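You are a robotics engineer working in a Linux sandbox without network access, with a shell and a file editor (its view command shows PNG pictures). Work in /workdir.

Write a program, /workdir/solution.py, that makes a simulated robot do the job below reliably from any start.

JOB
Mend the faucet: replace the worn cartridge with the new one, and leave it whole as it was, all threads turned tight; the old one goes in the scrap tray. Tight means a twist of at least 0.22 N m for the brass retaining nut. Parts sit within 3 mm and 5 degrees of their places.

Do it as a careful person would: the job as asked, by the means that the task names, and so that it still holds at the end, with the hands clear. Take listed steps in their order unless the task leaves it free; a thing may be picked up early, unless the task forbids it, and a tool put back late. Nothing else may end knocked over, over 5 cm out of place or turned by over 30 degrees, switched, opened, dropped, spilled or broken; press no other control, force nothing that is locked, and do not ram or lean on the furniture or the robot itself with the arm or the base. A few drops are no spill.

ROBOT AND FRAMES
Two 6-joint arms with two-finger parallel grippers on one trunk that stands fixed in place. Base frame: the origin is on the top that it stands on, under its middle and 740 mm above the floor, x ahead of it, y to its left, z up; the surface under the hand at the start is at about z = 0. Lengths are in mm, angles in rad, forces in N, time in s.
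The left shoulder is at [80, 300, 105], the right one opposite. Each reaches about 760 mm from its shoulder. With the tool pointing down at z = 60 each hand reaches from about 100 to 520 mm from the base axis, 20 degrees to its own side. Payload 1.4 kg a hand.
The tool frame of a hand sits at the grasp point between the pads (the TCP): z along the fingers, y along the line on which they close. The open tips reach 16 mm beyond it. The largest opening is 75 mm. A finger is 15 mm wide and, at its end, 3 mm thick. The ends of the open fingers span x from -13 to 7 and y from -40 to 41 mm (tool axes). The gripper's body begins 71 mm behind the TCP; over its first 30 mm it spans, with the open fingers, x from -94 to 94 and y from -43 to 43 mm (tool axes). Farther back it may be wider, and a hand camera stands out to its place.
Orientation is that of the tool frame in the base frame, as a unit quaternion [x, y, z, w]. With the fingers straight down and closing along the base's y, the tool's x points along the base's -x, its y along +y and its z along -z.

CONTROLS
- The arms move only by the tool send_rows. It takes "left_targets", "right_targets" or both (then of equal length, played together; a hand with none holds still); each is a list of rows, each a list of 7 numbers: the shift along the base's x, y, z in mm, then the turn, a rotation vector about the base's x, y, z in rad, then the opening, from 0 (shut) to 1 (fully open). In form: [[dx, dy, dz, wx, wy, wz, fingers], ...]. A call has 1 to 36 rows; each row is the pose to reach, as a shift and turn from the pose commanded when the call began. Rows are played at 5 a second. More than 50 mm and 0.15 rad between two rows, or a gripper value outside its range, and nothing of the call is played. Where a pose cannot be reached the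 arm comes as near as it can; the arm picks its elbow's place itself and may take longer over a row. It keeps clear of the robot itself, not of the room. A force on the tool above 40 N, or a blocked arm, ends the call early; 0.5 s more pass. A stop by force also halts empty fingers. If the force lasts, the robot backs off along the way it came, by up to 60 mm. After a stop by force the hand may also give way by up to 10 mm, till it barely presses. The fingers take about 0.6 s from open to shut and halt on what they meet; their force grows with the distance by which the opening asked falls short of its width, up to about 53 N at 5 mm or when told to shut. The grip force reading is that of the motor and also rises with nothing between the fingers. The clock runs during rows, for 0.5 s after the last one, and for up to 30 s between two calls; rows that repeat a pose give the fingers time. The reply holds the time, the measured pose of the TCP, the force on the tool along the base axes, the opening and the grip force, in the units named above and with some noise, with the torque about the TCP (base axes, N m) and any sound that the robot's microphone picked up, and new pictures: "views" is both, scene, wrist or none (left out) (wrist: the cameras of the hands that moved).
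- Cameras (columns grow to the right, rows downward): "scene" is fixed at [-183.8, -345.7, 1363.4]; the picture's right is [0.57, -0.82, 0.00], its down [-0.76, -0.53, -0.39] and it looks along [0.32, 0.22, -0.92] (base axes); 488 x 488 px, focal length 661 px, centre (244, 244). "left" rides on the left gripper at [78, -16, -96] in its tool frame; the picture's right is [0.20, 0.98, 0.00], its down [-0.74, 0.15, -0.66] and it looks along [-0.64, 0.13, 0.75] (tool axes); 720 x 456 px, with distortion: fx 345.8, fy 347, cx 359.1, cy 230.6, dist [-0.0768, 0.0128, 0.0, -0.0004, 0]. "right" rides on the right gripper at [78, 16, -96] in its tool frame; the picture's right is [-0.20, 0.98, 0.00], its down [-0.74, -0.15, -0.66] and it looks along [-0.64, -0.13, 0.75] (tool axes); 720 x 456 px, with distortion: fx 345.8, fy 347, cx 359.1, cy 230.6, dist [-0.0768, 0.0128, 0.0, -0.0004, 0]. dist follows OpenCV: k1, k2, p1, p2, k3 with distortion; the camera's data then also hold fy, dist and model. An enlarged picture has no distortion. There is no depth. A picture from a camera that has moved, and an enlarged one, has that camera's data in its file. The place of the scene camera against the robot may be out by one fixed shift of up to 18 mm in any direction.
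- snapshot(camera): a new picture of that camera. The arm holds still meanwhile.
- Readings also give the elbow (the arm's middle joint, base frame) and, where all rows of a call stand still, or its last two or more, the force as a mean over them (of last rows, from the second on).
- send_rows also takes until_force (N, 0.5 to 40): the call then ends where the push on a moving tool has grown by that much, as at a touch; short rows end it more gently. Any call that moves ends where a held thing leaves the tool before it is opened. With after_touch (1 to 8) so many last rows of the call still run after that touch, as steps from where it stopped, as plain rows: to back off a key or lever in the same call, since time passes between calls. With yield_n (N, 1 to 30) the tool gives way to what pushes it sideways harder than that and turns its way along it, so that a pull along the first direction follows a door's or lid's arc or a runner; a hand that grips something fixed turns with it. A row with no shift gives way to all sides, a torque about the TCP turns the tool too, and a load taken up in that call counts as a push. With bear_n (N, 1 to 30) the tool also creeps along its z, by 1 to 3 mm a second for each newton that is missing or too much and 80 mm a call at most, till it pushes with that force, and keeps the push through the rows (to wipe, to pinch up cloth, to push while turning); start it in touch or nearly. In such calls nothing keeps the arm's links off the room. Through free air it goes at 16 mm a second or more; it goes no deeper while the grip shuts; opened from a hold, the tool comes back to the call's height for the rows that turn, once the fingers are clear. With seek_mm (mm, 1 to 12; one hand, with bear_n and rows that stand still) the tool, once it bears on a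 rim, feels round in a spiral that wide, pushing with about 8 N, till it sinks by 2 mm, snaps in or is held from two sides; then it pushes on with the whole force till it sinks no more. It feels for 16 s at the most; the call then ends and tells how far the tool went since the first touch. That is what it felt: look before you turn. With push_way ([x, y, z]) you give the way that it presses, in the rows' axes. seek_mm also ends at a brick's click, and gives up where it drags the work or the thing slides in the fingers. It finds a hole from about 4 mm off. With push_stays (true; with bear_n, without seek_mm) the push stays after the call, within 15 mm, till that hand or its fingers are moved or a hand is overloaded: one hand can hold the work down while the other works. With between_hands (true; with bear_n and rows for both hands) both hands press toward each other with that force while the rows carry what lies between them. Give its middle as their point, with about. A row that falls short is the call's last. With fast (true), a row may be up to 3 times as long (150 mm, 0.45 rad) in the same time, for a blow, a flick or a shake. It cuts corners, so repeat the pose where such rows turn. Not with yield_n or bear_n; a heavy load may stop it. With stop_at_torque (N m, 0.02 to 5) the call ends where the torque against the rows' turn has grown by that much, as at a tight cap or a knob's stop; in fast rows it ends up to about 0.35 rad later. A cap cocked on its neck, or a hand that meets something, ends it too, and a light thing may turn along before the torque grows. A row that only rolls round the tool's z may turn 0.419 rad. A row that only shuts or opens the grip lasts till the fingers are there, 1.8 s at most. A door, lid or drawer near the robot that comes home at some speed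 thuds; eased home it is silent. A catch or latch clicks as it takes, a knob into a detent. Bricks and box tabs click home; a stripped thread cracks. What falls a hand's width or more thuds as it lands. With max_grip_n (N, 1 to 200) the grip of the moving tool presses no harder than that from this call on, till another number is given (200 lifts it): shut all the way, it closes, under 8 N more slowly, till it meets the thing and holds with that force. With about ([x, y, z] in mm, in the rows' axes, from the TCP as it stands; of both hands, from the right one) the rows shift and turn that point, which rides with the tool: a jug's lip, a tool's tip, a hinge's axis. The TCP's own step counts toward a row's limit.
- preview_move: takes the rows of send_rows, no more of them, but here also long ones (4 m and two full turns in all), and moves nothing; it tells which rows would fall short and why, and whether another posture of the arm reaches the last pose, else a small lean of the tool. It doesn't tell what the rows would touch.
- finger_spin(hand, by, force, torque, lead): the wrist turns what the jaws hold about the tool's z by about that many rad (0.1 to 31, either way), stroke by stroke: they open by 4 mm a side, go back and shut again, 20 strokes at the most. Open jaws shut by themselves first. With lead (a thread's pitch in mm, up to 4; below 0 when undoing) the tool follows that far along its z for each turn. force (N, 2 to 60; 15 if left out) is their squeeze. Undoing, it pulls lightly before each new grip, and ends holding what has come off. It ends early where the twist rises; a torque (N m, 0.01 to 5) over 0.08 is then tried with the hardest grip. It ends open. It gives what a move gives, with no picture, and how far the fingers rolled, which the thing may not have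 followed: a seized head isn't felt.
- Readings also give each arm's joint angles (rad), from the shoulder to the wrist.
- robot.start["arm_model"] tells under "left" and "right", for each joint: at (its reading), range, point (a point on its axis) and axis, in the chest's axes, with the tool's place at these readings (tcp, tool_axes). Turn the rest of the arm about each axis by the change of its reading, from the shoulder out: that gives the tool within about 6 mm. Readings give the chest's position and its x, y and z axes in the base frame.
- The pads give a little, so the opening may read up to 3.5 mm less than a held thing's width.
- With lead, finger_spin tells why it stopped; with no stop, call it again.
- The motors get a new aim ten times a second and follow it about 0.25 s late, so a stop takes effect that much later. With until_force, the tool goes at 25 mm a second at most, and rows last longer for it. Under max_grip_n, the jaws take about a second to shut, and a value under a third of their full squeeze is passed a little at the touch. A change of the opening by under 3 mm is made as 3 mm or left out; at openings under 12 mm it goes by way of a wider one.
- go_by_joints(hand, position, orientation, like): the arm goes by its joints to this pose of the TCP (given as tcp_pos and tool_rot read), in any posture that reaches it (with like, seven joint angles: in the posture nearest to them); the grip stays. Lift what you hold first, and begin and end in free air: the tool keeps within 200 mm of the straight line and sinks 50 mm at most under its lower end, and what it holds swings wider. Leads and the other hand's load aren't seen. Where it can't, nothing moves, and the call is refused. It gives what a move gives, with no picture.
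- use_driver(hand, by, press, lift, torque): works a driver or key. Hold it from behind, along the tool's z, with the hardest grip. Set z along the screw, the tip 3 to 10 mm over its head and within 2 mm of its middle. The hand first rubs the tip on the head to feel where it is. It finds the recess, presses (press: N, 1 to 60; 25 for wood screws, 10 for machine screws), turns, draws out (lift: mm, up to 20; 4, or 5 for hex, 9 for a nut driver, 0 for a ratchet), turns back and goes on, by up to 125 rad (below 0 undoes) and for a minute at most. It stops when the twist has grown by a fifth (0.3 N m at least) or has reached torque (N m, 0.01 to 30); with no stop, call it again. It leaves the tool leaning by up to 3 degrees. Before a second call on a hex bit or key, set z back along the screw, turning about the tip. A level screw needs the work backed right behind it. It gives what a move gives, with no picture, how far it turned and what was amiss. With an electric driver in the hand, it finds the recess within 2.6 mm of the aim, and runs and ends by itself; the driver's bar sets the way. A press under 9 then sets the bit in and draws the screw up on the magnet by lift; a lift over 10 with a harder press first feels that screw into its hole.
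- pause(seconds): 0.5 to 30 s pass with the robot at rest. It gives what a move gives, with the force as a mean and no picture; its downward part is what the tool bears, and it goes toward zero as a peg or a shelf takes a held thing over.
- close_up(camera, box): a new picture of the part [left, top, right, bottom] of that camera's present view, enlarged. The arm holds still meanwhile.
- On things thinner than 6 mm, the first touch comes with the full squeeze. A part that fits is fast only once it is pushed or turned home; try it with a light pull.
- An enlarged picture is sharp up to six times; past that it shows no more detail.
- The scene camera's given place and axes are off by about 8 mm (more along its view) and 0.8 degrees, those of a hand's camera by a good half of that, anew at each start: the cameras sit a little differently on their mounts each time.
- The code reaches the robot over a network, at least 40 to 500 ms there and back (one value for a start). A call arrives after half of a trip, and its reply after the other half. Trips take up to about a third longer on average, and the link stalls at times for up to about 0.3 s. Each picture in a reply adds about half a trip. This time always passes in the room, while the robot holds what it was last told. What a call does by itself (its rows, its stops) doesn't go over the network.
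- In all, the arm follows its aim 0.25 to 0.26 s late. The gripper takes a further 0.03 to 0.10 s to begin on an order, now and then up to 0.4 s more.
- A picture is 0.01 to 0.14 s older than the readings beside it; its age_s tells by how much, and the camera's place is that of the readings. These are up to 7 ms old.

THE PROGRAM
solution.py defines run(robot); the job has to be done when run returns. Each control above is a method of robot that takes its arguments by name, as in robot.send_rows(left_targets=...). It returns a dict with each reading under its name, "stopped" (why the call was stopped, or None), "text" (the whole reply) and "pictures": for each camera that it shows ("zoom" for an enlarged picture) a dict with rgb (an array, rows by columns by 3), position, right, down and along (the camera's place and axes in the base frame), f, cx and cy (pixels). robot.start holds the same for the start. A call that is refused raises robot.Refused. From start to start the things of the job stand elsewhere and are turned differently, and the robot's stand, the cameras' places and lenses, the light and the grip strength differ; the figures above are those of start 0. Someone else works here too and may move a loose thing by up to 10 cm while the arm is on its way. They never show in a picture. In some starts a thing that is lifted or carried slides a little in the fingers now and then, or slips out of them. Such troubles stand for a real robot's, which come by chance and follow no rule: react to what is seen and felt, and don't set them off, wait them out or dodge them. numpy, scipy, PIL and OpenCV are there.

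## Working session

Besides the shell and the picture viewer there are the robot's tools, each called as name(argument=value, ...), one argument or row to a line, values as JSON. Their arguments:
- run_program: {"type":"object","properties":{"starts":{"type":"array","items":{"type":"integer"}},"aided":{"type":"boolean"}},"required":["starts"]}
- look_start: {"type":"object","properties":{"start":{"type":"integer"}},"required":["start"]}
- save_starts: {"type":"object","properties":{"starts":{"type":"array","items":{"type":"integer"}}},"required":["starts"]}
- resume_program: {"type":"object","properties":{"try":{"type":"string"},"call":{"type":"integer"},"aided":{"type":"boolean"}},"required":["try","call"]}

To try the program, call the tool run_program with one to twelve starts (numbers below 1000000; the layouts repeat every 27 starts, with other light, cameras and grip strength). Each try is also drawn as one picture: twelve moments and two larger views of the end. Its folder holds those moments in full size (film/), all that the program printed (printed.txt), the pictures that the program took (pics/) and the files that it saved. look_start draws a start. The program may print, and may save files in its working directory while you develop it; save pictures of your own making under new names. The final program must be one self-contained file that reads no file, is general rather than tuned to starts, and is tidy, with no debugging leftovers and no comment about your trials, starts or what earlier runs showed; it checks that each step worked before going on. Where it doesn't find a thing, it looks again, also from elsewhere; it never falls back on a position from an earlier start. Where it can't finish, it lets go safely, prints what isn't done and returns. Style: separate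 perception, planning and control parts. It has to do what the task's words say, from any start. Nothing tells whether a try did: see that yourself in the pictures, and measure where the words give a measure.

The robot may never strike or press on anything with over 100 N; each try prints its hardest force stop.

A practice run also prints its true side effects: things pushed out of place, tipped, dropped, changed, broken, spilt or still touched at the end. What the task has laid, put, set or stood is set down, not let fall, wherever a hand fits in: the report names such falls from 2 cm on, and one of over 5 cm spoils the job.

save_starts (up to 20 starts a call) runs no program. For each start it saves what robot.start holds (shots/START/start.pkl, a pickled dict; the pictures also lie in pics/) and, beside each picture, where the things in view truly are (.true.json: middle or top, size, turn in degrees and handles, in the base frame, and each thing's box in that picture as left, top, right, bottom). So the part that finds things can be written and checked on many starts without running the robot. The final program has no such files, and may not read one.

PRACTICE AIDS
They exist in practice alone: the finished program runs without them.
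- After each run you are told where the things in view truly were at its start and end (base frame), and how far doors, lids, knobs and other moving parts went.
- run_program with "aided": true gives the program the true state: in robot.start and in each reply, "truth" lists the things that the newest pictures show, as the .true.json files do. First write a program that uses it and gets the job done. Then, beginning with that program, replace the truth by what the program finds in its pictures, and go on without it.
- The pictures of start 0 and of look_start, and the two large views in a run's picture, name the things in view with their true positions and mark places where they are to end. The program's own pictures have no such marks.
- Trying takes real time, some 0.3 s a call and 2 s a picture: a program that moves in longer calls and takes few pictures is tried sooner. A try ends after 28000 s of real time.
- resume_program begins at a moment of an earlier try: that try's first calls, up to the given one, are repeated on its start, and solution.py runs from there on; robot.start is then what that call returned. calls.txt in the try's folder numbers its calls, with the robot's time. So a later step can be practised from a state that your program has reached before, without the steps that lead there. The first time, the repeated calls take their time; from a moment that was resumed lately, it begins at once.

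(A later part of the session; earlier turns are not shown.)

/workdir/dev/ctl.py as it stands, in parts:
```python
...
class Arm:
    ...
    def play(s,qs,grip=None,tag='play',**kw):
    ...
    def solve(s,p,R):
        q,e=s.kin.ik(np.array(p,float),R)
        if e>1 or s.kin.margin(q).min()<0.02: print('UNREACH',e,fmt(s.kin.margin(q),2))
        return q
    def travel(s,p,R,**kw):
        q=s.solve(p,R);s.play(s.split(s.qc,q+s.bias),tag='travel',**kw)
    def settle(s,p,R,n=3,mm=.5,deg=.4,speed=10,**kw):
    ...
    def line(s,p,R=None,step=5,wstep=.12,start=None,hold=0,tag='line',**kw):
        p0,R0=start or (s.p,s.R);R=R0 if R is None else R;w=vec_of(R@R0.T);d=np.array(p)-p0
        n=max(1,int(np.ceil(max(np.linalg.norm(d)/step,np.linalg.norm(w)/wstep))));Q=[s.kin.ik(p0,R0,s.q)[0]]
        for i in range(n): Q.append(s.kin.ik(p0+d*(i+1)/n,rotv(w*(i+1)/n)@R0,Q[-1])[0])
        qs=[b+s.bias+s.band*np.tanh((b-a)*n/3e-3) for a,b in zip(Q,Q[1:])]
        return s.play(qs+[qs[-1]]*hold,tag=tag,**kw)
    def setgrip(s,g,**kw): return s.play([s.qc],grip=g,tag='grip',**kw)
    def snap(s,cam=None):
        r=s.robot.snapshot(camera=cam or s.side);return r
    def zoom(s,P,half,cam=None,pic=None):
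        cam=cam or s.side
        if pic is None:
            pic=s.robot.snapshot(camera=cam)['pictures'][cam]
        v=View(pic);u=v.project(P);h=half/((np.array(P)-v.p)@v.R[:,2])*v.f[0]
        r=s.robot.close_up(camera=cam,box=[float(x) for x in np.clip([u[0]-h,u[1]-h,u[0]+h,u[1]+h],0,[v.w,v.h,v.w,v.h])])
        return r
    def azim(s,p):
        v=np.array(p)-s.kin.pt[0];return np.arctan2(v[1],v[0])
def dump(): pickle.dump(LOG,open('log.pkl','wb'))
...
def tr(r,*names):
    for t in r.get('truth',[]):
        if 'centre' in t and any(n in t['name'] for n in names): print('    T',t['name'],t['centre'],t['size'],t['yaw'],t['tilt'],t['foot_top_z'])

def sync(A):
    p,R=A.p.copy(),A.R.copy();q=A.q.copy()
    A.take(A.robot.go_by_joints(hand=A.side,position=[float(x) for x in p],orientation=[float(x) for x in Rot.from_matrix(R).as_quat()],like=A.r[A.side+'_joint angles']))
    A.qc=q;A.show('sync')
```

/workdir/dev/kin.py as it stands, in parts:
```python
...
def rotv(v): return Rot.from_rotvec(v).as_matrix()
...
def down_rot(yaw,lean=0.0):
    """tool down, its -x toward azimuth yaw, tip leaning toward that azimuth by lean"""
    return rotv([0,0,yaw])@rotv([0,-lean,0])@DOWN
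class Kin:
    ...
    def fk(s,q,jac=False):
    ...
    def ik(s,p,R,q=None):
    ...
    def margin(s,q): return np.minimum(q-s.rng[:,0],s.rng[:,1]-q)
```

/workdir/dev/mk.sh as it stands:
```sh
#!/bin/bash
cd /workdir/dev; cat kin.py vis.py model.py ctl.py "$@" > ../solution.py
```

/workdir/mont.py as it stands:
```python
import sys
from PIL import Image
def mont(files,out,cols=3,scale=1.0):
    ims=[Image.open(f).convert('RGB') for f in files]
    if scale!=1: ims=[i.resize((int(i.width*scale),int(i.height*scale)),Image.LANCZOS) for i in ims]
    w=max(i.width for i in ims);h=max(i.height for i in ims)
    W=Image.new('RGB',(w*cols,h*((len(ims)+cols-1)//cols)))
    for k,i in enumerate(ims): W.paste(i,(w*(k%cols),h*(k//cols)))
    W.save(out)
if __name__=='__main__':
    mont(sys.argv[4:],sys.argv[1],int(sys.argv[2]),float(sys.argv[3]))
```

View /workdir/v.png

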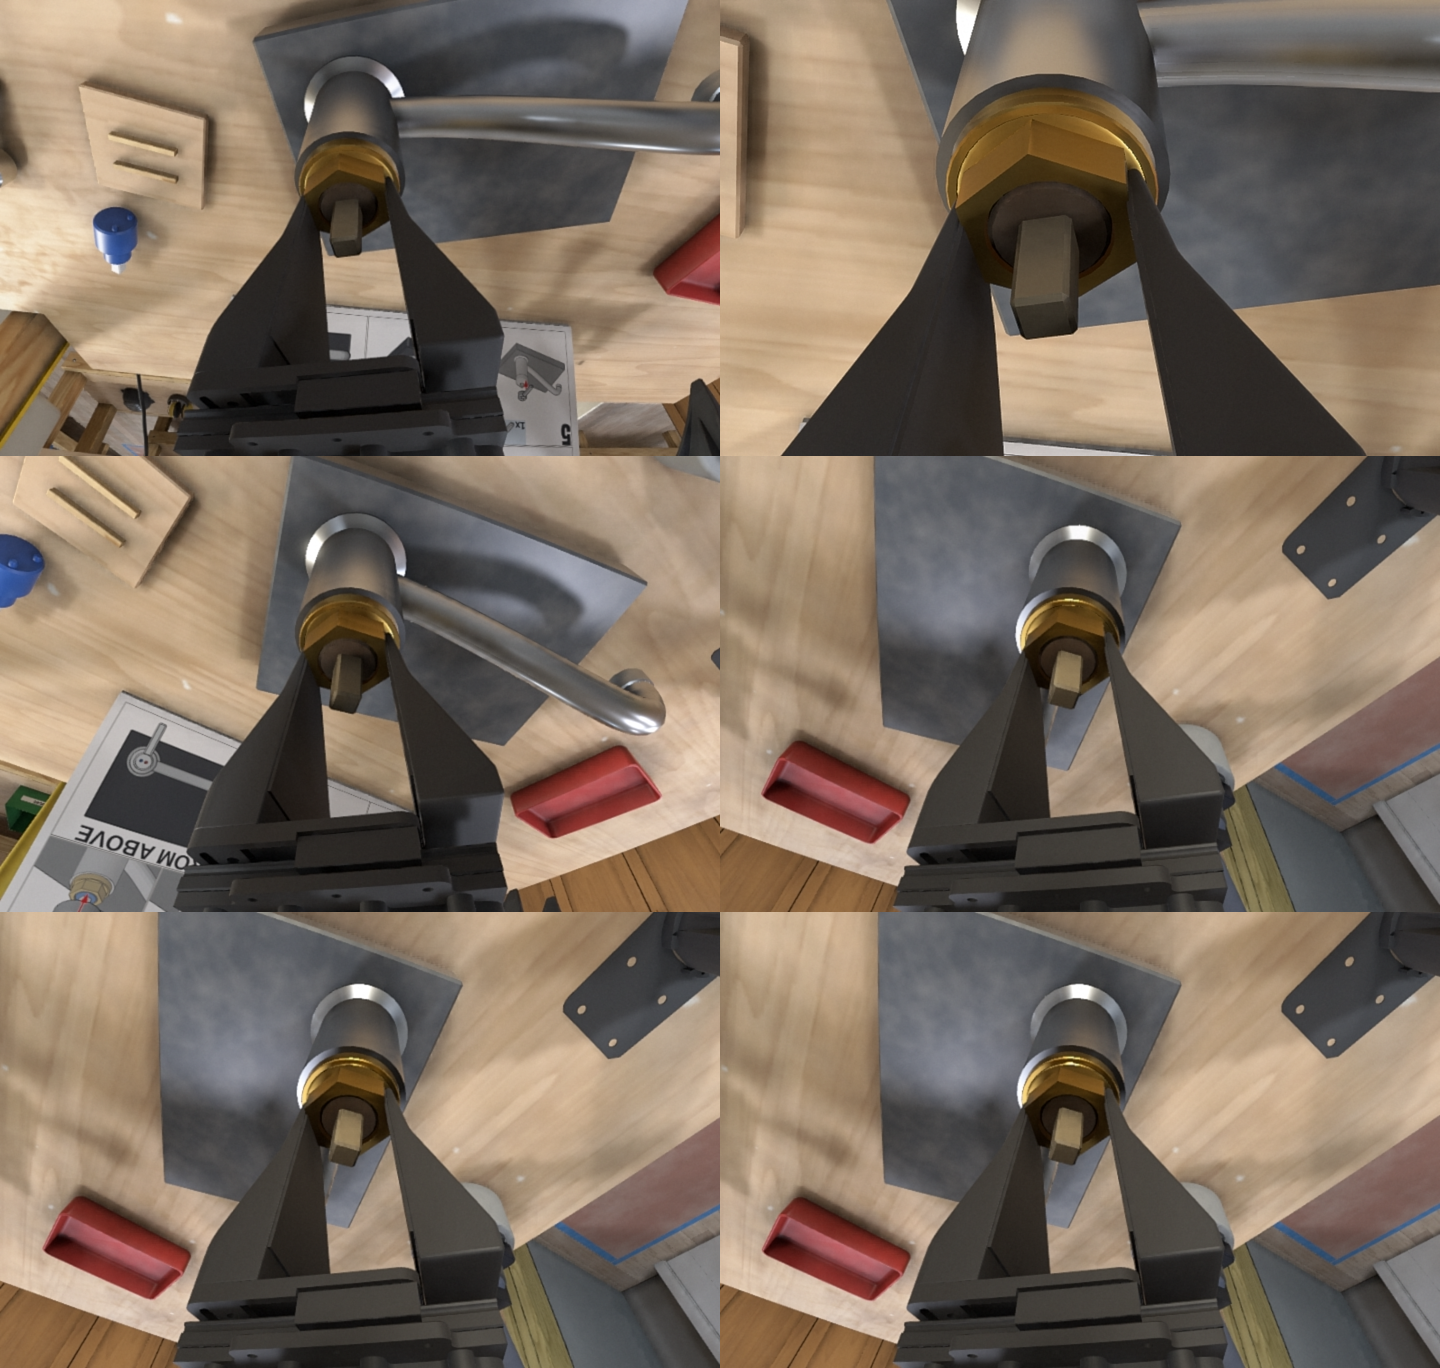

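```bash
cd /workdir/dev; cat > e7.py <<'E'
def rolls(q,a):
    n=int(np.ceil(abs(a)/.4));return [q+np.array([0,0,0,0,0,a*(i+1)/n]) for i in range(n)]
def run(robot):
    A=Arm(robot,'right')
    sync(A)
    b=np.array([202,-111.,0])
    c=np.array([202.3,-112.2,0])
    R=down_rot(np.radians(-43),0)
    z=141.5
    for k in range(10):
        q0=A.solve(c+[0,0,z],R)+A.bias;q1=A.solve(c+[0,0,z+7],R)+A.bias
        qs=[q0,q0,q1]+rolls(q1,-np.pi+.03)
        A.play(qs,grip=[A.grip]+[0]*(len(qs)-1),tag='stroke')
        heard='heard' in A.r['text']
        r=A.snap();tr(r,'nut')
        if heard or any('nut' in t['name'] and t['centre'][2]>z-141.5+128 for t in r['truth']): break
        z+=.75
        q2=A.qc.copy();q2[:5]=q0[:5]
        qs=[A.qc,q2]+rolls(q2,np.pi)
        A.play(qs,grip=.62,tag='back')
    dump()
E
./mk.sh e7.py
```

```text
(no output)
```

resume_program(
  try="runs/009_start4",
  call=78,
  aided=true,
)

```text
start 4: the program crashed; ended at 108 s after 2 calls; force stops 0; side effects: none; picture: runs/011_start4/film.png
truly, at the start (base frame, mm): old kitchen faucet middle [219.0, -30.0, 64.0], turned -73.0 degrees; new cartridge middle [367.0, -324.0, 18.0], turned 73.0 degrees; chrome dome middle [202.0, -111.0, 129.0], turned -73.0 degrees; faucet lever middle [170.0, -121.0, 155.0], turned -73.0 degrees; faucet scrap top [288.0, 294.0, 4.0], turned -98.0 degrees; scrap tray middle [288.0, 294.0, 15.0], turned -98.0 degrees; spare part board middle [267.0, -270.0, 8.0], turned -101.0 degrees; leaflet middle [550.0, -20.0, 133.0], turned -91.0 degrees; work light cord middle [819.0, -436.0, 52.0]
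truly, at the end (base frame, mm): old kitchen faucet middle [219.0, -30.0, 64.0], turned -73.0 degrees; new cartridge middle [367.0, -324.0, 18.0], turned 73.0 degrees; brass retaining nut middle [202.0, -111.0, 124.0], turned 47.0 degrees; chrome dome middle [195.0, -470.0, 14.0], turned -176.0 degrees; faucet lever middle [261.0, -400.0, 9.0], turned -115.0 degrees; worn cartridge middle [202.0, -111.0, 117.0], turned -73.0 degrees; faucet scrap top [288.0, 294.0, 4.0], turned -98.0 degrees; scrap tray middle [288.0, 294.0, 15.0], turned -98.0 degrees; spare part board middle [267.0, -270.0, 8.0], turned -101.0 degrees; leaflet middle [550.0, -20.0, 133.0], turned -91.0 degrees
8s sync t=107.5 r p=[201.9 -112.0 140.5] rot=[0.8 0.0 -42.2] f=[0 0 -0] tq=[0.00 0.01 0.01] o=52.2 g=0 lag=[0 -1 1 -0 -0 -2] 
Traceback (most recent call last):
  File "solution.py", line 173, in run
    A.play(qs,grip=[A.grip]+[0]*(len(qs)-1),tag='stroke')
    ~~~~~~^^^^^^^^^^^^^^^^^^^^^^^^^^^^^^^^^^^^^^^^^^^^^^^
  File "solution.py", line 100, in play
    r=s.take(s.robot.send_rows(**{s.side+'_targets':rows},**kw))
             ~~~~~~~~~~~~~~~~~^^^^^^^^^^^^^^^^^^^^^^^^^^^^^^^^^
Refused: row 4 steps farther than a row can; nothing moved
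```

```bash
cd /workdir; d=$(ls -d runs/* | tail -1); echo $d; cat $d/calls.txt | tail -8 | tr '\n' ';'; rm v.png; python3 mont.py v.png 2 .8 $(ls $d/pics/*png | tail -n 2)
```

```text
runs/011_start4
72 95.4 s send_rows;73 97.8 s send_rows;74 99.6 s send_rows;75 102.0 s send_rows;76 102.4 s snapshot;77 103.9 s send_rows;78 106.4 s send_rows;79 107.5 s go_by_joints;ls: cannot access 'runs/011_start4/pics/*png': No such file or directory
Traceback (most recent call last):
  File "/workdir/mont.py", line 11, in <module>
    mont(sys.argv[4:],sys.argv[1],int(sys.argv[2]),float(sys.argv[3]))
    ~~~~^^^^^^^^^^^^^^^^^^^^^^^^^^^^^^^^^^^^^^^^^^^^^^^^^^^^^^^^^^^^^^
  File "/workdir/mont.py", line 6, in mont
    w=max(i.width for i in ims);h=max(i.height for i in ims)
ValueError: max() iterable argument is empty
```

View /workdir/v.png

```text
The path /workdir/v.png does not exist. Please provide a valid path.
```

```bash
cd /workdir/dev; cat >> ctl.py <<'E'
def rolls(A,q,a,dz=0,step=.4):
    n=int(np.ceil(abs(a)/step));p0,R0=A.kin.fk(q);Q=[q]
    for i in range(n): Q.append(A.kin.ik(p0+np.array([0,0,dz*(i+1)/n]),rotv(R0[:,2]*a*(i+1)/n)@R0,Q[-1])[0])
    return Q[1:]
E
cat > e7.py <<'E'
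def run(robot):
    A=Arm(robot,'right')
    sync(A)
    b=np.array([202,-111.,0])
    c=np.array([202.3,-112.2,0])
    R=down_rot(np.radians(-43),0);R1=down_rot(np.radians(137),0)
    z=141.5
    for k in range(10):
        q0=A.solve(c+[0,0,z],R);q1=A.solve(c+[0,0,z+7],R)
        qs=[q0,q0,q1]+rolls(A,q1,-np.pi+.03)
        A.play(qs,grip=[A.grip]+[0]*(len(qs)-1),tag='stroke')
        heard='heard' in A.r['text']
        r=A.snap();tr(r,'nut')
        if heard or any('nut' in t['name'] and t['centre'][2]>z-141.5+128 for t in r['truth']): break
        z+=.75
        q2=A.solve(c+[0,0,z],R1)
        qs=[A.qc,q2]+rolls(A,q2,np.pi)
        A.play(qs,grip=.62,tag='back')
    dump()
E
./mk.sh e7.py
```

```text
(no output)
```

resume_program(
  try="runs/009_start4",
  call=78,
  aided=true,
)

```text
start 4: the program ran to its end; ended at 147 s after 18 calls; force stops 0; side effects: faucet nut is still touched; picture: runs/012_start4/film.png
truly, at the start (base frame, mm): old kitchen faucet middle [219.0, -30.0, 64.0], turned -73.0 degrees; new cartridge middle [367.0, -324.0, 18.0], turned 73.0 degrees; chrome dome middle [202.0, -111.0, 129.0], turned -73.0 degrees; faucet lever middle [170.0, -121.0, 155.0], turned -73.0 degrees; faucet scrap top [288.0, 294.0, 4.0], turned -98.0 degrees; scrap tray middle [288.0, 294.0, 15.0], turned -98.0 degrees; spare part board middle [267.0, -270.0, 8.0], turned -101.0 degrees; leaflet middle [550.0, -20.0, 133.0], turned -91.0 degrees; work light cord middle [819.0, -436.0, 52.0]
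truly, at the end (base frame, mm): old kitchen faucet middle [219.0, -30.0, 64.0], turned -73.0 degrees; new cartridge middle [367.0, -324.0, 18.0], turned 73.0 degrees; brass retaining nut middle [202.0, -109.0, 135.0], turned 46.0 degrees; faucet lever middle [261.0, -400.0, 9.0], turned -115.0 degrees; worn cartridge middle [202.0, -110.0, 117.0], turned -70.0 degrees; faucet scrap top [288.0, 294.0, 4.0], turned -98.0 degrees; scrap tray middle [288.0, 294.0, 15.0], turned -98.0 degrees; spare part board middle [267.0, -270.0, 8.0], turned -101.0 degrees; leaflet middle [550.0, -20.0, 133.0], turned -91.0 degrees
8s sync t=107.4 r p=[201.9 -112.0 140.5] rot=[0.8 0.0 -42.2] f=[0 0 -0] tq=[0.00 0.01 0.01] o=52.2 g=0 lag=[0 -1 1 -0 -0 -2] 
26s stroke t=110.7 r p=[201.9 -114.5 142.1] rot=[0.3 1.9 133.3] f=[1 -2 -4] tq=[0.46 -0.41 -0.06] o=31.2 g=60 lag=[-6 19 10 -2 -2 28] 
    T brass retaining nut [202.0, -111.0, 125.0] [38.0, 38.0, 22.0] -136.0 0 [114.0, 136.0]
46s back t=114.8 r p=[203.7 -109.3 141.8] rot=[0.2 0.0 -42.2] f=[1 1 1] tq=[0.00 0.03 0.04] o=46.2 g=0 lag=[4 10 -7 -7 -2 -10] 
64s stroke t=118.1 r p=[202.3 -115.8 142.4] rot=[0.0 2.3 133.5] f=[-1 -1 -3] tq=[0.47 -0.72 -0.05] o=31.2 g=60 lag=[-7 20 12 0 2 24] 
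    T brass retaining nut [202.0, -111.0, 125.0] [38.0, 38.0, 22.0] 45.0 0 [114.0, 137.0]
80s back t=121.7 r p=[203.3 -110.6 142.3] rot=[-0.2 -0.1 -42.5] f=[0 0 0] tq=[-0.04 -0.02 0.04] o=46.2 g=0 lag=[5 11 -7 -1 4 -5] 
98s stroke t=125.2 r p=[201.9 -114.9 142.9] rot=[0.1 2.5 133.7] f=[-1 -3 -8] tq=[0.29 -0.54 -0.04] o=31.2 g=60 lag=[-5 23 10 1 0 23] 
    T brass retaining nut [202.0, -111.0, 126.0] [38.0, 38.0, 22.0] -135.0 0 [115.0, 137.0]
112s back t=128.8 r p=[204.4 -109.4 143.5] rot=[0.0 -0.1 -42.5] f=[2 2 2] tq=[-0.03 0.02 0.04] o=46.2 g=0 lag=[4 14 -11 -3 2 -5] 
129s stroke t=132.1 r p=[201.8 -114.9 143.6] rot=[0.1 2.3 133.2] f=[1 -1 -3] tq=[0.47 -0.61 -0.09] o=31.2 g=60 lag=[-5 23 10 -1 0 31] 
    T brass retaining nut [202.0, -111.0, 127.0] [38.0, 38.0, 22.0] 44.0 0 [116.0, 138.0]
147s back t=135.8 r p=[204.1 -109.4 144.2] rot=[0.0 -0.1 -42.5] f=[1 1 1] tq=[-0.01 -0.01 0.03] o=46.2 g=0 lag=[5 13 -10 -4 2 -4] 
164s stroke t=139.0 r p=[201.7 -115.1 144.3] rot=[0.3 2.3 133.5] f=[0 -2 -7] tq=[0.40 -0.55 -0.05] o=31.2 g=60 lag=[-6 21 12 -0 -2 25] 
    T brass retaining nut [202.0, -111.0, 128.0] [38.0, 38.0, 22.0] -136.0 0 [117.0, 139.0]
181s back t=143.1 r p=[204.8 -109.3 145.0] rot=[0.2 -0.1 -42.3] f=[2 3 1] tq=[0.00 0.03 0.10] o=46.2 g=0 lag=[2 12 -10 -7 -0 -10] 
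198s stroke t=146.5 r p=[202.0 -113.1 150.6] rot=[0.6 0.9 134.6] f=[-0 -0 -1] tq=[0.03 -0.03 -0.09] o=31.4 g=59 lag=[-6 9 -2 6 -7 6] 
    T brass retaining nut [202.0, -109.0, 135.0] [38.0, 38.0, 22.0] 46.0 3 [123.0, 147.0]
```

```bash
cd /workdir; d=$(ls -d runs/* | tail -1); echo $d; cat $d/calls.txt | tail -8 | tr '\n' ';'; rm -f v.png; python3 mont.py v.png 2 .8 $(ls $d/pics/*png | tail -n 2)
```

```text
runs/012_start4
89 132.1 s send_rows;90 132.5 s snapshot;91 135.8 s send_rows;92 139.0 s send_rows;93 139.4 s snapshot;94 143.1 s send_rows;95 146.5 s send_rows;96 146.9 s snapshot;
```

View /workdir/v.png

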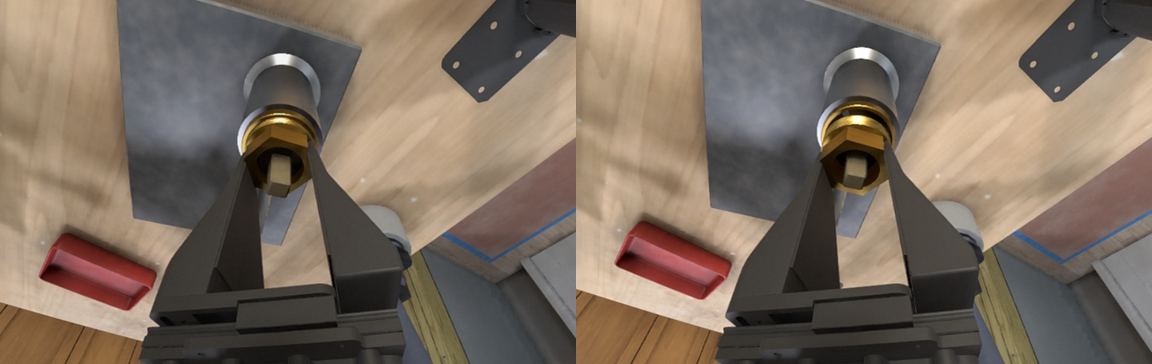

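```bash
cd /workdir/dev; cat > e8.py <<'E'
def lean(R,az,a): return rotv(np.array([np.sin(az),-np.cos(az),0])*a)@R
def run(robot):
    A=Arm(robot,'right')
    A.qc=A.q-np.array([-6,9,-2,6,-7,6])*1e-3;A.band*=.7
    b=np.array([202,-111.,0]);az=A.azim(b)
    c=np.array([202.3,-113,0]);R=A.R
    A.line(c+[0,0,170],step=7)
    A.zoom(b+[0,0,135],40)
    A.line(c+[0,0,205],lean(R,az,.2),step=12)
    A.travel(c+[20,-50,215],down_rot(az-.3,.3))
    A.zoom(A.p+A.R[:,2]*18,35)
    P=np.array([270,-520,0.]);a2=A.azim(P)
    A.travel(P+[0,0,150],down_rot(a2,0))
    A.travel(P+[0,0,45],down_rot(a2,0))
    A.line(P+[0,0,22],step=6)
    A.setgrip(.8)
    A.line(P+[0,0,55],step=15);r=A.snap();tr(r,'nut');A.zoom(P+[0,0,10],35,pic=r['pictures']['right'])
    A.travel(P+[0,0,200],down_rot(a2,.3),grip=1)
    A.travel(b+[0,0,205],down_rot(az,.2))
    A.travel(b+[0,0,172],down_rot(az,0))
    r=A.snap();tr(r,'worn');A.zoom(b+[0,0,130],40,pic=r['pictures']['right'])
    c=np.array([202.3,-112.5,0])
    R=down_rot(az,.3)
    A.settle(c+[0,0,137]+[3,4,0],R,n=2)
    A.setgrip(0)
    r=A.snap();tr(r,'worn')
    A.line(A.p+[0,0,12],step=4)
    A.line(A.p+[0,0,50],step=8)
    r=A.snap();tr(r,'worn');A.zoom(b+[0,0,150],50,pic=r['pictures']['right'])
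    A.travel(A.p+[30,-60,20],R)
    P=np.array([370,-440,0.]);a2=A.azim(P)
    A.travel(P+[0,0,170],down_rot(a2,.3))
    A.line(P+[0,0,55],step=15)
    A.setgrip(1)
    A.line(P+[0,0,100],step=15);r=A.snap();tr(r,'worn')
    A.travel(P+[0,0,200],down_rot(a2,.3))
    A.travel(b+[0,0,205],down_rot(az,.2))
    d=np.array([np.cos(az),np.sin(az),0])
    A.travel(b+d*70+[0,0,150],down_rot(az,0))
    r=A.snap();A.zoom(b+[0,0,110],35,pic=r['pictures']['right'])
    A.travel(b+d*20+[0,0,160],down_rot(az,0))
    r=A.snap();A.zoom(b+[0,0,110],35,pic=r['pictures']['right'])
    dump()
E
./mk.sh e8.py
```

```text
(no output)
```

resume_program(
  try="runs/012_start4",
  call=96,
  aided=true,
)

```text
start 4: the program ran to its end; ended at 204 s after 41 calls; force stops 0; side effects: none; picture: runs/013_start4/film.png
truly, at the start (base frame, mm): old kitchen faucet middle [219.0, -30.0, 64.0], turned -73.0 degrees; new cartridge middle [367.0, -324.0, 18.0], turned 73.0 degrees; chrome dome middle [202.0, -111.0, 129.0], turned -73.0 degrees; faucet lever middle [170.0, -121.0, 155.0], turned -73.0 degrees; faucet scrap top [288.0, 294.0, 4.0], turned -98.0 degrees; scrap tray middle [288.0, 294.0, 15.0], turned -98.0 degrees; spare part board middle [267.0, -270.0, 8.0], turned -101.0 degrees; leaflet middle [550.0, -20.0, 133.0], turned -91.0 degrees; work light cord middle [819.0, -436.0, 52.0]
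truly, at the end (base frame, mm): old kitchen faucet middle [220.0, -30.0, 64.0], turned -72.0 degrees; new cartridge middle [367.0, -324.0, 18.0], turned 73.0 degrees; chrome dome middle [195.0, -470.0, 14.0], turned -176.0 degrees; worn cartridge middle [204.0, -111.0, 117.0], turned -69.0 degrees; faucet scrap top [288.0, 294.0, 4.0], turned -98.0 degrees; scrap tray middle [288.0, 294.0, 15.0], turned -98.0 degrees; spare part board middle [267.0, -270.0, 8.0], turned -101.0 degrees; leaflet middle [550.0, -20.0, 133.0], turned -91.0 degrees
-6 10 -6 -12 -9 -4] 
305s travel t=172.8 r p=[203.5 -108.5 175.0] rot=[1.1 -1.3 53.2] f=[0 0 0] tq=[0.05 0.00 0.07] o=75.0 g=0 lag=[-2 -12 -5 -12 -6 -5] 
    T worn cartridge [202.0, -111.0, 117.0] [34.0, 34.0, 79.0] -70.0 0 [77.0, 156.0]
     settle e0 [-3 -264 384 -392 5 0] res [5 4 -7 0 7 -1] [-1.1 -1.3 -1.1] [0.1 0.4 -0.2]
     settle e0 [5 4 -7 0 7 -1] res [-1 3 -6 -1 2 -3] [-1.6 -1.0 -1.1] [-0.1 0.3 -0.1]
317s settled t=176.8 r p=[203.7 -109.5 135.9] rot=[8.0 -15.6 52.6] f=[0 -0 -1] tq=[0.00 0.08 0.01] o=75.0 g=0 lag=[-5 -10 16 1 -14 3] 
324s grip t=178.6 r p=[203.7 -109.4 135.9] rot=[8.0 -15.7 52.6] f=[1 -0 0] tq=[0.20 0.25 0.09] o=42.2 g=60 lag=[-4 -11 17 -0 -13 4] 
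    T worn cartridge [202.0, -111.0, 117.0] [34.0, 34.0, 79.0] -70.0 0 [77.0, 156.0]
336s line t=180.6 r p=[203.7 -109.2 136.5] rot=[7.5 -14.3 52.6] f=[-0 -1 -11] tq=[0.08 -0.12 -0.04] o=42.2 g=60 lag=[-4 12 41 -29 -9 -2] 
347s line t=183.1 r p=[207.6 -103.5 188.0] rot=[8.3 -15.4 52.4] f=[1 1 -1] tq=[0.07 0.01 0.02] o=0.0 g=45 lag=[0 0 0 0 0 0] stopped in row 7 (right hand): the held thing left the tool; the commanded pose is now the measured one
    T worn cartridge [204.0, -111.0, 117.0] [34.0, 34.0, 79.0] -69.0 0 [77.0, 156.0]
356s travel t=185.5 r p=[240.8 -162.0 205.9] rot=[7.3 -15.7 52.4] f=[-1 1 -2] tq=[0.00 -0.10 -0.03] o=0.0 g=45 lag=[3 11 4 -7 8 7] 
364s travel t=188.6 r p=[367.1 -435.1 171.8] rot=[-3.2 -16.7 -23.6] f=[-1 1 -0] tq=[0.06 0.04 0.03] o=0.0 g=44 lag=[5 -15 12 12 -10 -1] 
371s line t=191.1 r p=[371.6 -439.4 57.2] rot=[-3.2 -16.9 -23.5] f=[0 0 1] tq=[0.01 0.05 -0.03] o=0.0 g=44 lag=[4 -10 -8 11 2 8] 
375s grip t=192.7 r p=[370.7 -439.0 56.6] rot=[-3.2 -16.8 -23.5] f=[-0 0 1] tq=[0.03 0.01 -0.01] o=75.0 g=0 lag=[5 -11 -4 11 2 8] 
378s line t=194.2 r p=[371.5 -438.9 97.0] rot=[-3.2 -16.6 -23.3] f=[-2 0 -2] tq=[0.00 -0.07 0.01] o=75.0 g=0 lag=[6 10 16 -13 0 7] 
    T worn cartridge [204.0, -111.0, 117.0] [34.0, 34.0, 79.0] -69.0 0 [77.0, 156.0]
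385s travel t=196.2 r p=[370.8 -438.2 200.9] rot=[-3.6 -17.8 -23.4] f=[-2 1 -3] tq=[-0.02 -0.05 0.06] o=75.0 g=0 lag=[2 -18 23 -17 -9 -7] 
392s travel t=199.2 r p=[205.5 -104.9 205.0] rot=[5.8 -10.9 52.9] f=[1 3 2] tq=[0.02 -0.02 0.00] o=75.0 g=0 lag=[-2 14 -9 -11 -10 -0] 
396s travel t=200.7 r p=[241.0 -56.0 150.3] rot=[-0.1 -0.5 53.2] f=[-2 -2 -2] tq=[0.04 0.01 0.00] o=75.0 g=0 lag=[6 -20 26 -9 1 6] 
404s travel t=203.1 r p=[216.8 -91.2 158.7] rot=[0.0 -0.4 53.1] f=[2 3 1] tq=[0.01 0.02 0.00] o=75.0 g=0 lag=[-0 9 -4 -8 -2 2]
```

```bash
cd /workdir; d=$(ls -d runs/* | tail -1); echo $d; head -22 $d/printed.txt | cut -c1-200; ls $d/pics/*png | xargs -n1 basename | tr '\n' ' '; cat $d/calls.txt | tail -2 | tr '\n' ';'; rm -f v.png; python3 mont.py v.png 2 1 $(ls $d/pics/*zoom.png)
```

```text
runs/013_start4
206s line t=148.6 r p=[202.9 -113.1 168.0] rot=[0.4 0.7 134.6] f=[-2 -2 -2] tq=[0.01 -0.05 0.00] o=31.4 g=59 lag=[-0 -8 17 -17 -0 3] 
219s line t=151.3 r p=[201.4 -114.3 201.5] rot=[-2.3 -12.3 134.1] f=[1 1 -0] tq=[-0.03 0.08 0.01] o=31.4 g=59 lag=[-11 9 16 9 -18 -9] 
237s travel t=154.8 r p=[220.5 -165.0 210.0] rot=[4.9 -15.4 36.2] f=[-0 1 -3] tq=[-0.05 -0.02 0.03] o=31.4 g=59 lag=[-1 3 17 2 -2 -11] 
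258s travel t=158.9 r p=[270.9 -520.8 149.7] rot=[-0.6 -0.1 -46.5] f=[-2 3 -2] tq=[-0.08 0.02 -0.04] o=31.4 g=59 lag=[4 -1 1 -6 8 7] 
265s travel t=160.4 r p=[270.8 -523.0 47.9] rot=[-0.7 -0.4 -46.4] f=[-1 0 0] tq=[0.06 0.06 -0.02] o=31.4 g=60 lag=[-0 -2 -10 3 9 1] 
273s line t=162.3 r p=[270.2 -521.5 27.4] rot=[-0.8 -0.5 -46.7] f=[1 -2 5] tq=[0.11 0.08 0.00] o=31.4 g=60 lag=[-6 -11 -24 26 1 -4] 
279s grip t=164.0 r p=[269.6 -521.0 28.1] rot=[-0.9 -0.2 -46.7] f=[0 -0 0] tq=[0.00 0.03 0.02] o=60.3 g=0 lag=[-5 -12 -25 31 4 -3] 
284s line t=165.2 r p=[270.0 -520.0 50.6] rot=[-0.7 0.2 -46.9] f=[1 -0 -1] tq=[-0.03 -0.03 0.00] o=60.3 g=0 lag=[-4 18 11 -13 -1 -1] 
    T brass retaining nut [268.0, -523.0, 11.0] [38.0, 38.0, 22.0] -135.0 0 [0.0, 22.0]
294s travel t=168.0 r p=[270.3 -521.3 193.1] rot=[-7.0 -15.5 -46.3] f=[-1 1 -4] tq=[-0.06 -0.04 -0.01] o=75.0 g=0 lag=[0 8 19 -15 6 5] 
302s travel t=171.5 r p=[205.1 -107.2 204.3] rot=[5.9 -10.8 52.8] f=[2 2 2] tq=[0.00 0.00 0.05] o=75.0 g=0 lag=[-6 10 -6 -12 -9 -4] 
305s travel t=172.8 r p=[203.5 -108.5 175.0] rot=[1.1 -1.3 53.2] f=[0 0 0] tq=[0.05 0.00 0.07] o=75.0 g=0 lag=[-2 -12 -5 -12 -6 -5] 
    T worn cartridge [202.0, -111.0, 117.0] [34.0, 34.0, 79.0] -70.0 0 [77.0, 156.0]
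     settle e0 [-3 -264 384 -392 5 0] res [5 4 -7 0 7 -1] [-1.1 -1.3 -1.1] [0.1 0.4 -0.2]
     settle e0 [5 4 -7 0 7 -1] res [-1 3 -6 -1 2 -3] [-1.6 -1.0 -1.1] [-0.1 0.3 -0.1]
317s settled t=176.8 r p=[203.7 -109.5 135.9] rot=[8.0 -15.6 52.6] f=[0 -0 -1] tq=[0.00 0.08 0.01] o=75.0 g=0 lag=[-5 -10 16 1 -14 3] 
324s grip t=178.6 r p=[203.7 -109.4 135.9] rot=[8.0 -15.7 52.6] f=[1 -0 0] tq=[0.20 0.25 0.09] o=42.2 g=60 lag=[-4 -11 17 -0 -13 4] 
    T worn cartridge [202.0, -111.0, 117.0] [34.0, 34.0, 79.0] -70.0 0 [77.0, 156.0]
336s line t=180.6 r p=[203.7 -109.2 136.5] rot=[7.5 -14.3 52.6] f=[-0 -1 -11] tq=[0.08 -0.12 -0.04] o=42.2 g=60 lag=[-4 12 41 -29 -9 -2] 
347s line t=183.1 r p=[207.6 -103.5 188.0] rot=[8.3 -15.4 52.4] f=[1 1 -1] tq=[0.07 0.01 0.02] o=0.0 g=45 lag=[0 0 0 0 0 0] stopped in row 7 (right hand): the held thing left the tool; the commanded p
    T worn cartridge [204.0, -111.0, 117.0] [34.0, 34.0, 79.0] -69.0 0 [77.0, 156.0]
356s travel t=185.5 r p=[240.8 -162.0 205.9] rot=[7.3 -15.7 52.4] f=[-1 1 -2] tq=[0.00 -0.10 -0.03] o=0.0 g=45 lag=[3 11 4 -7 8 7] 
129_right.png 132_right.png 133_zoom.png 137_right.png 138_zoom.png 145_right.png 146_zoom.png 151_right.png 152_zoom.png 156_right.png 160_right.png 161_zoom.png 168_right.png 172_right.png 173_zoom.png 175_right.png 176_zoom.png 136 203.5 s snapshot;137 204.0 s close_up;
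```

View /workdir/v.png

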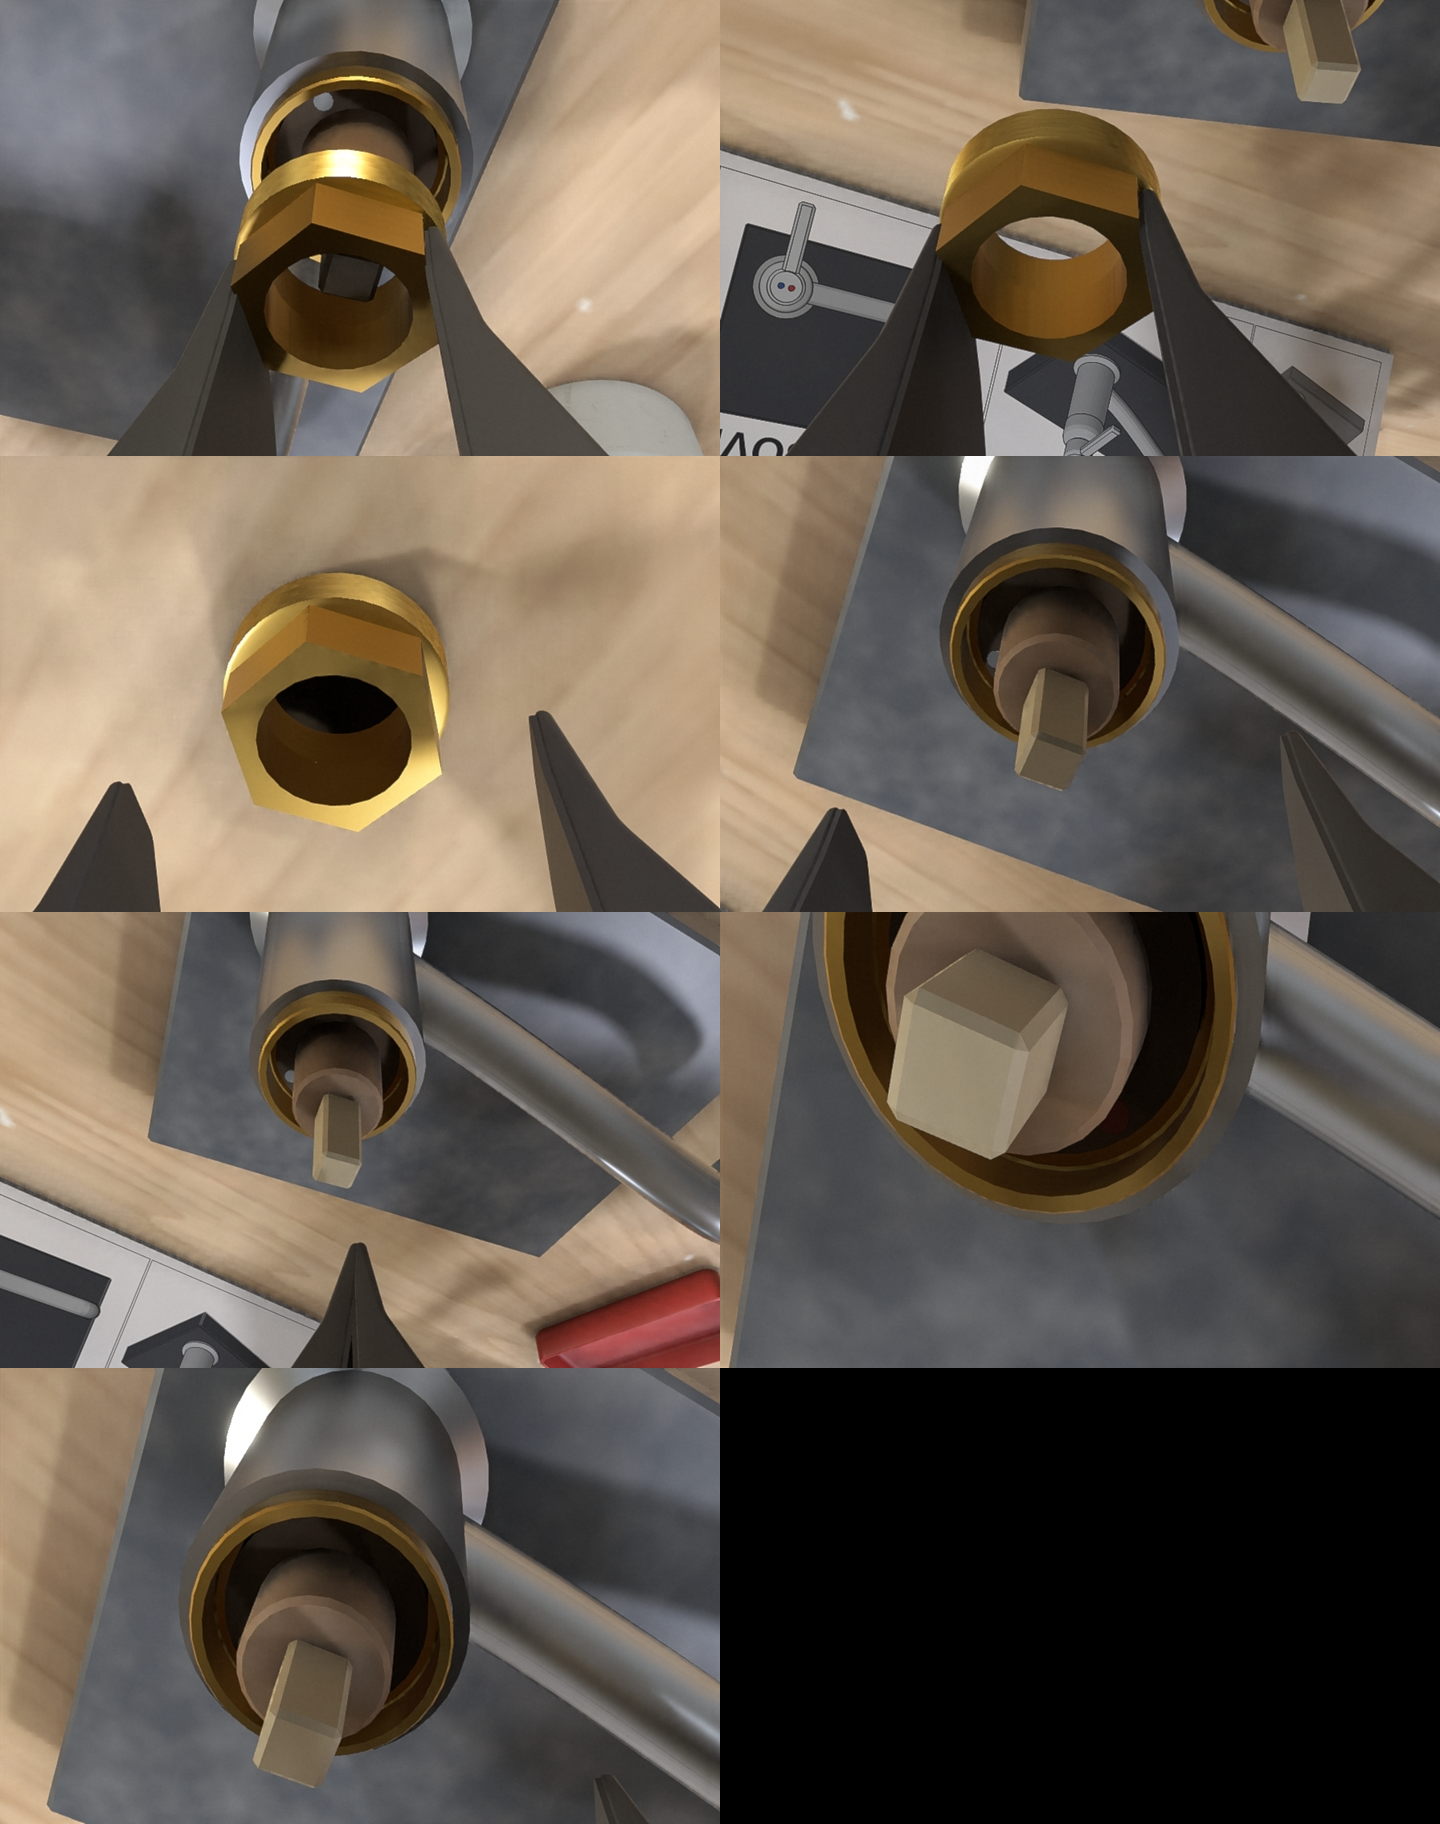

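```bash
cd /workdir/dev; cat >> ctl.py <<'E'
def lean(R,az,a): return rotv(np.array([np.sin(az),-np.cos(az),0])*a)@R
def reach(A,p,R):
    for a in np.arange(0,1.2,.02):
        R1=lean(R,A.azim(p),a);q,e=A.kin.ik(np.array(p,float),R1)
        if e<1 and A.kin.margin(q).min()>.05: return R1
    print('no reach',p);return None
E
cat > e9.py <<'E'
def run(robot):
    T={t['name']:t for t in robot.start['truth']}
    arms={h:Arm(robot,h) for h in('left','right')}
    b=np.array(T['chrome dome']['centre'])*[1,1,0]
    sc=robot.start['pictures']['scene']
    arms['left'].zoom(np.array(T['old kitchen faucet']['centre']),190,cam='scene',pic=sc)
    rng=np.random.default_rng(int(abs(b[0])))
    for h in('right','left'):
        A=arms[h];A.band*=.7;sg=1 if h=='left' else -1;az=A.azim(b)
        robot.close_up(camera=h,box=[220,120,500,297])
        home=np.array([230,sg*330,200.]);Rh=reach(A,home,down_rot(0))
        A.travel(home,Rh);A.snap()
        poses=[(200,down_rot(az+sg*1.6)),(200,down_rot(az)),(200,down_rot(az-sg*1.6))]
        if h=='right': poses=[(215,down_rot(az+1.65,-1.0)),(215,down_rot(az+1.65,-.5))]+poses
        if np.linalg.norm((b-A.kin.pt[0])[:2])>400: poses=[(200,down_rot(az+.5)),(200,down_rot(az-.5))]
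        for z,R in poses:
            p=b+[0,0,z];R=reach(A,p,R)
            if R is None: continue
            A.travel(p,R);A.snap()
        A.zoom(b+[0,0,150],45)
        if h=='right':
            for i in range(5): A.settle(p+rng.normal(size=3)*1.5+[0,0,-1],rotv(rng.normal(size=3)*.008)@R,n=2,mm=.1)
        A.travel(home,Rh)
        if h=='right':
            c=np.array(T['new cartridge']['centre'])*[1,1,0] if 'new cartridge' in T else None
            if c is not None:
                a=A.azim(c);p=c+[0,0,125]-30*np.array([np.cos(a),np.sin(a),0])
                A.travel(p,reach(A,p,down_rot(a)));A.zoom(c+[0,0,30],55)
                A.travel(home,Rh)
    dump()
E
./mk.sh e9.py
```

```text
(no output)
```

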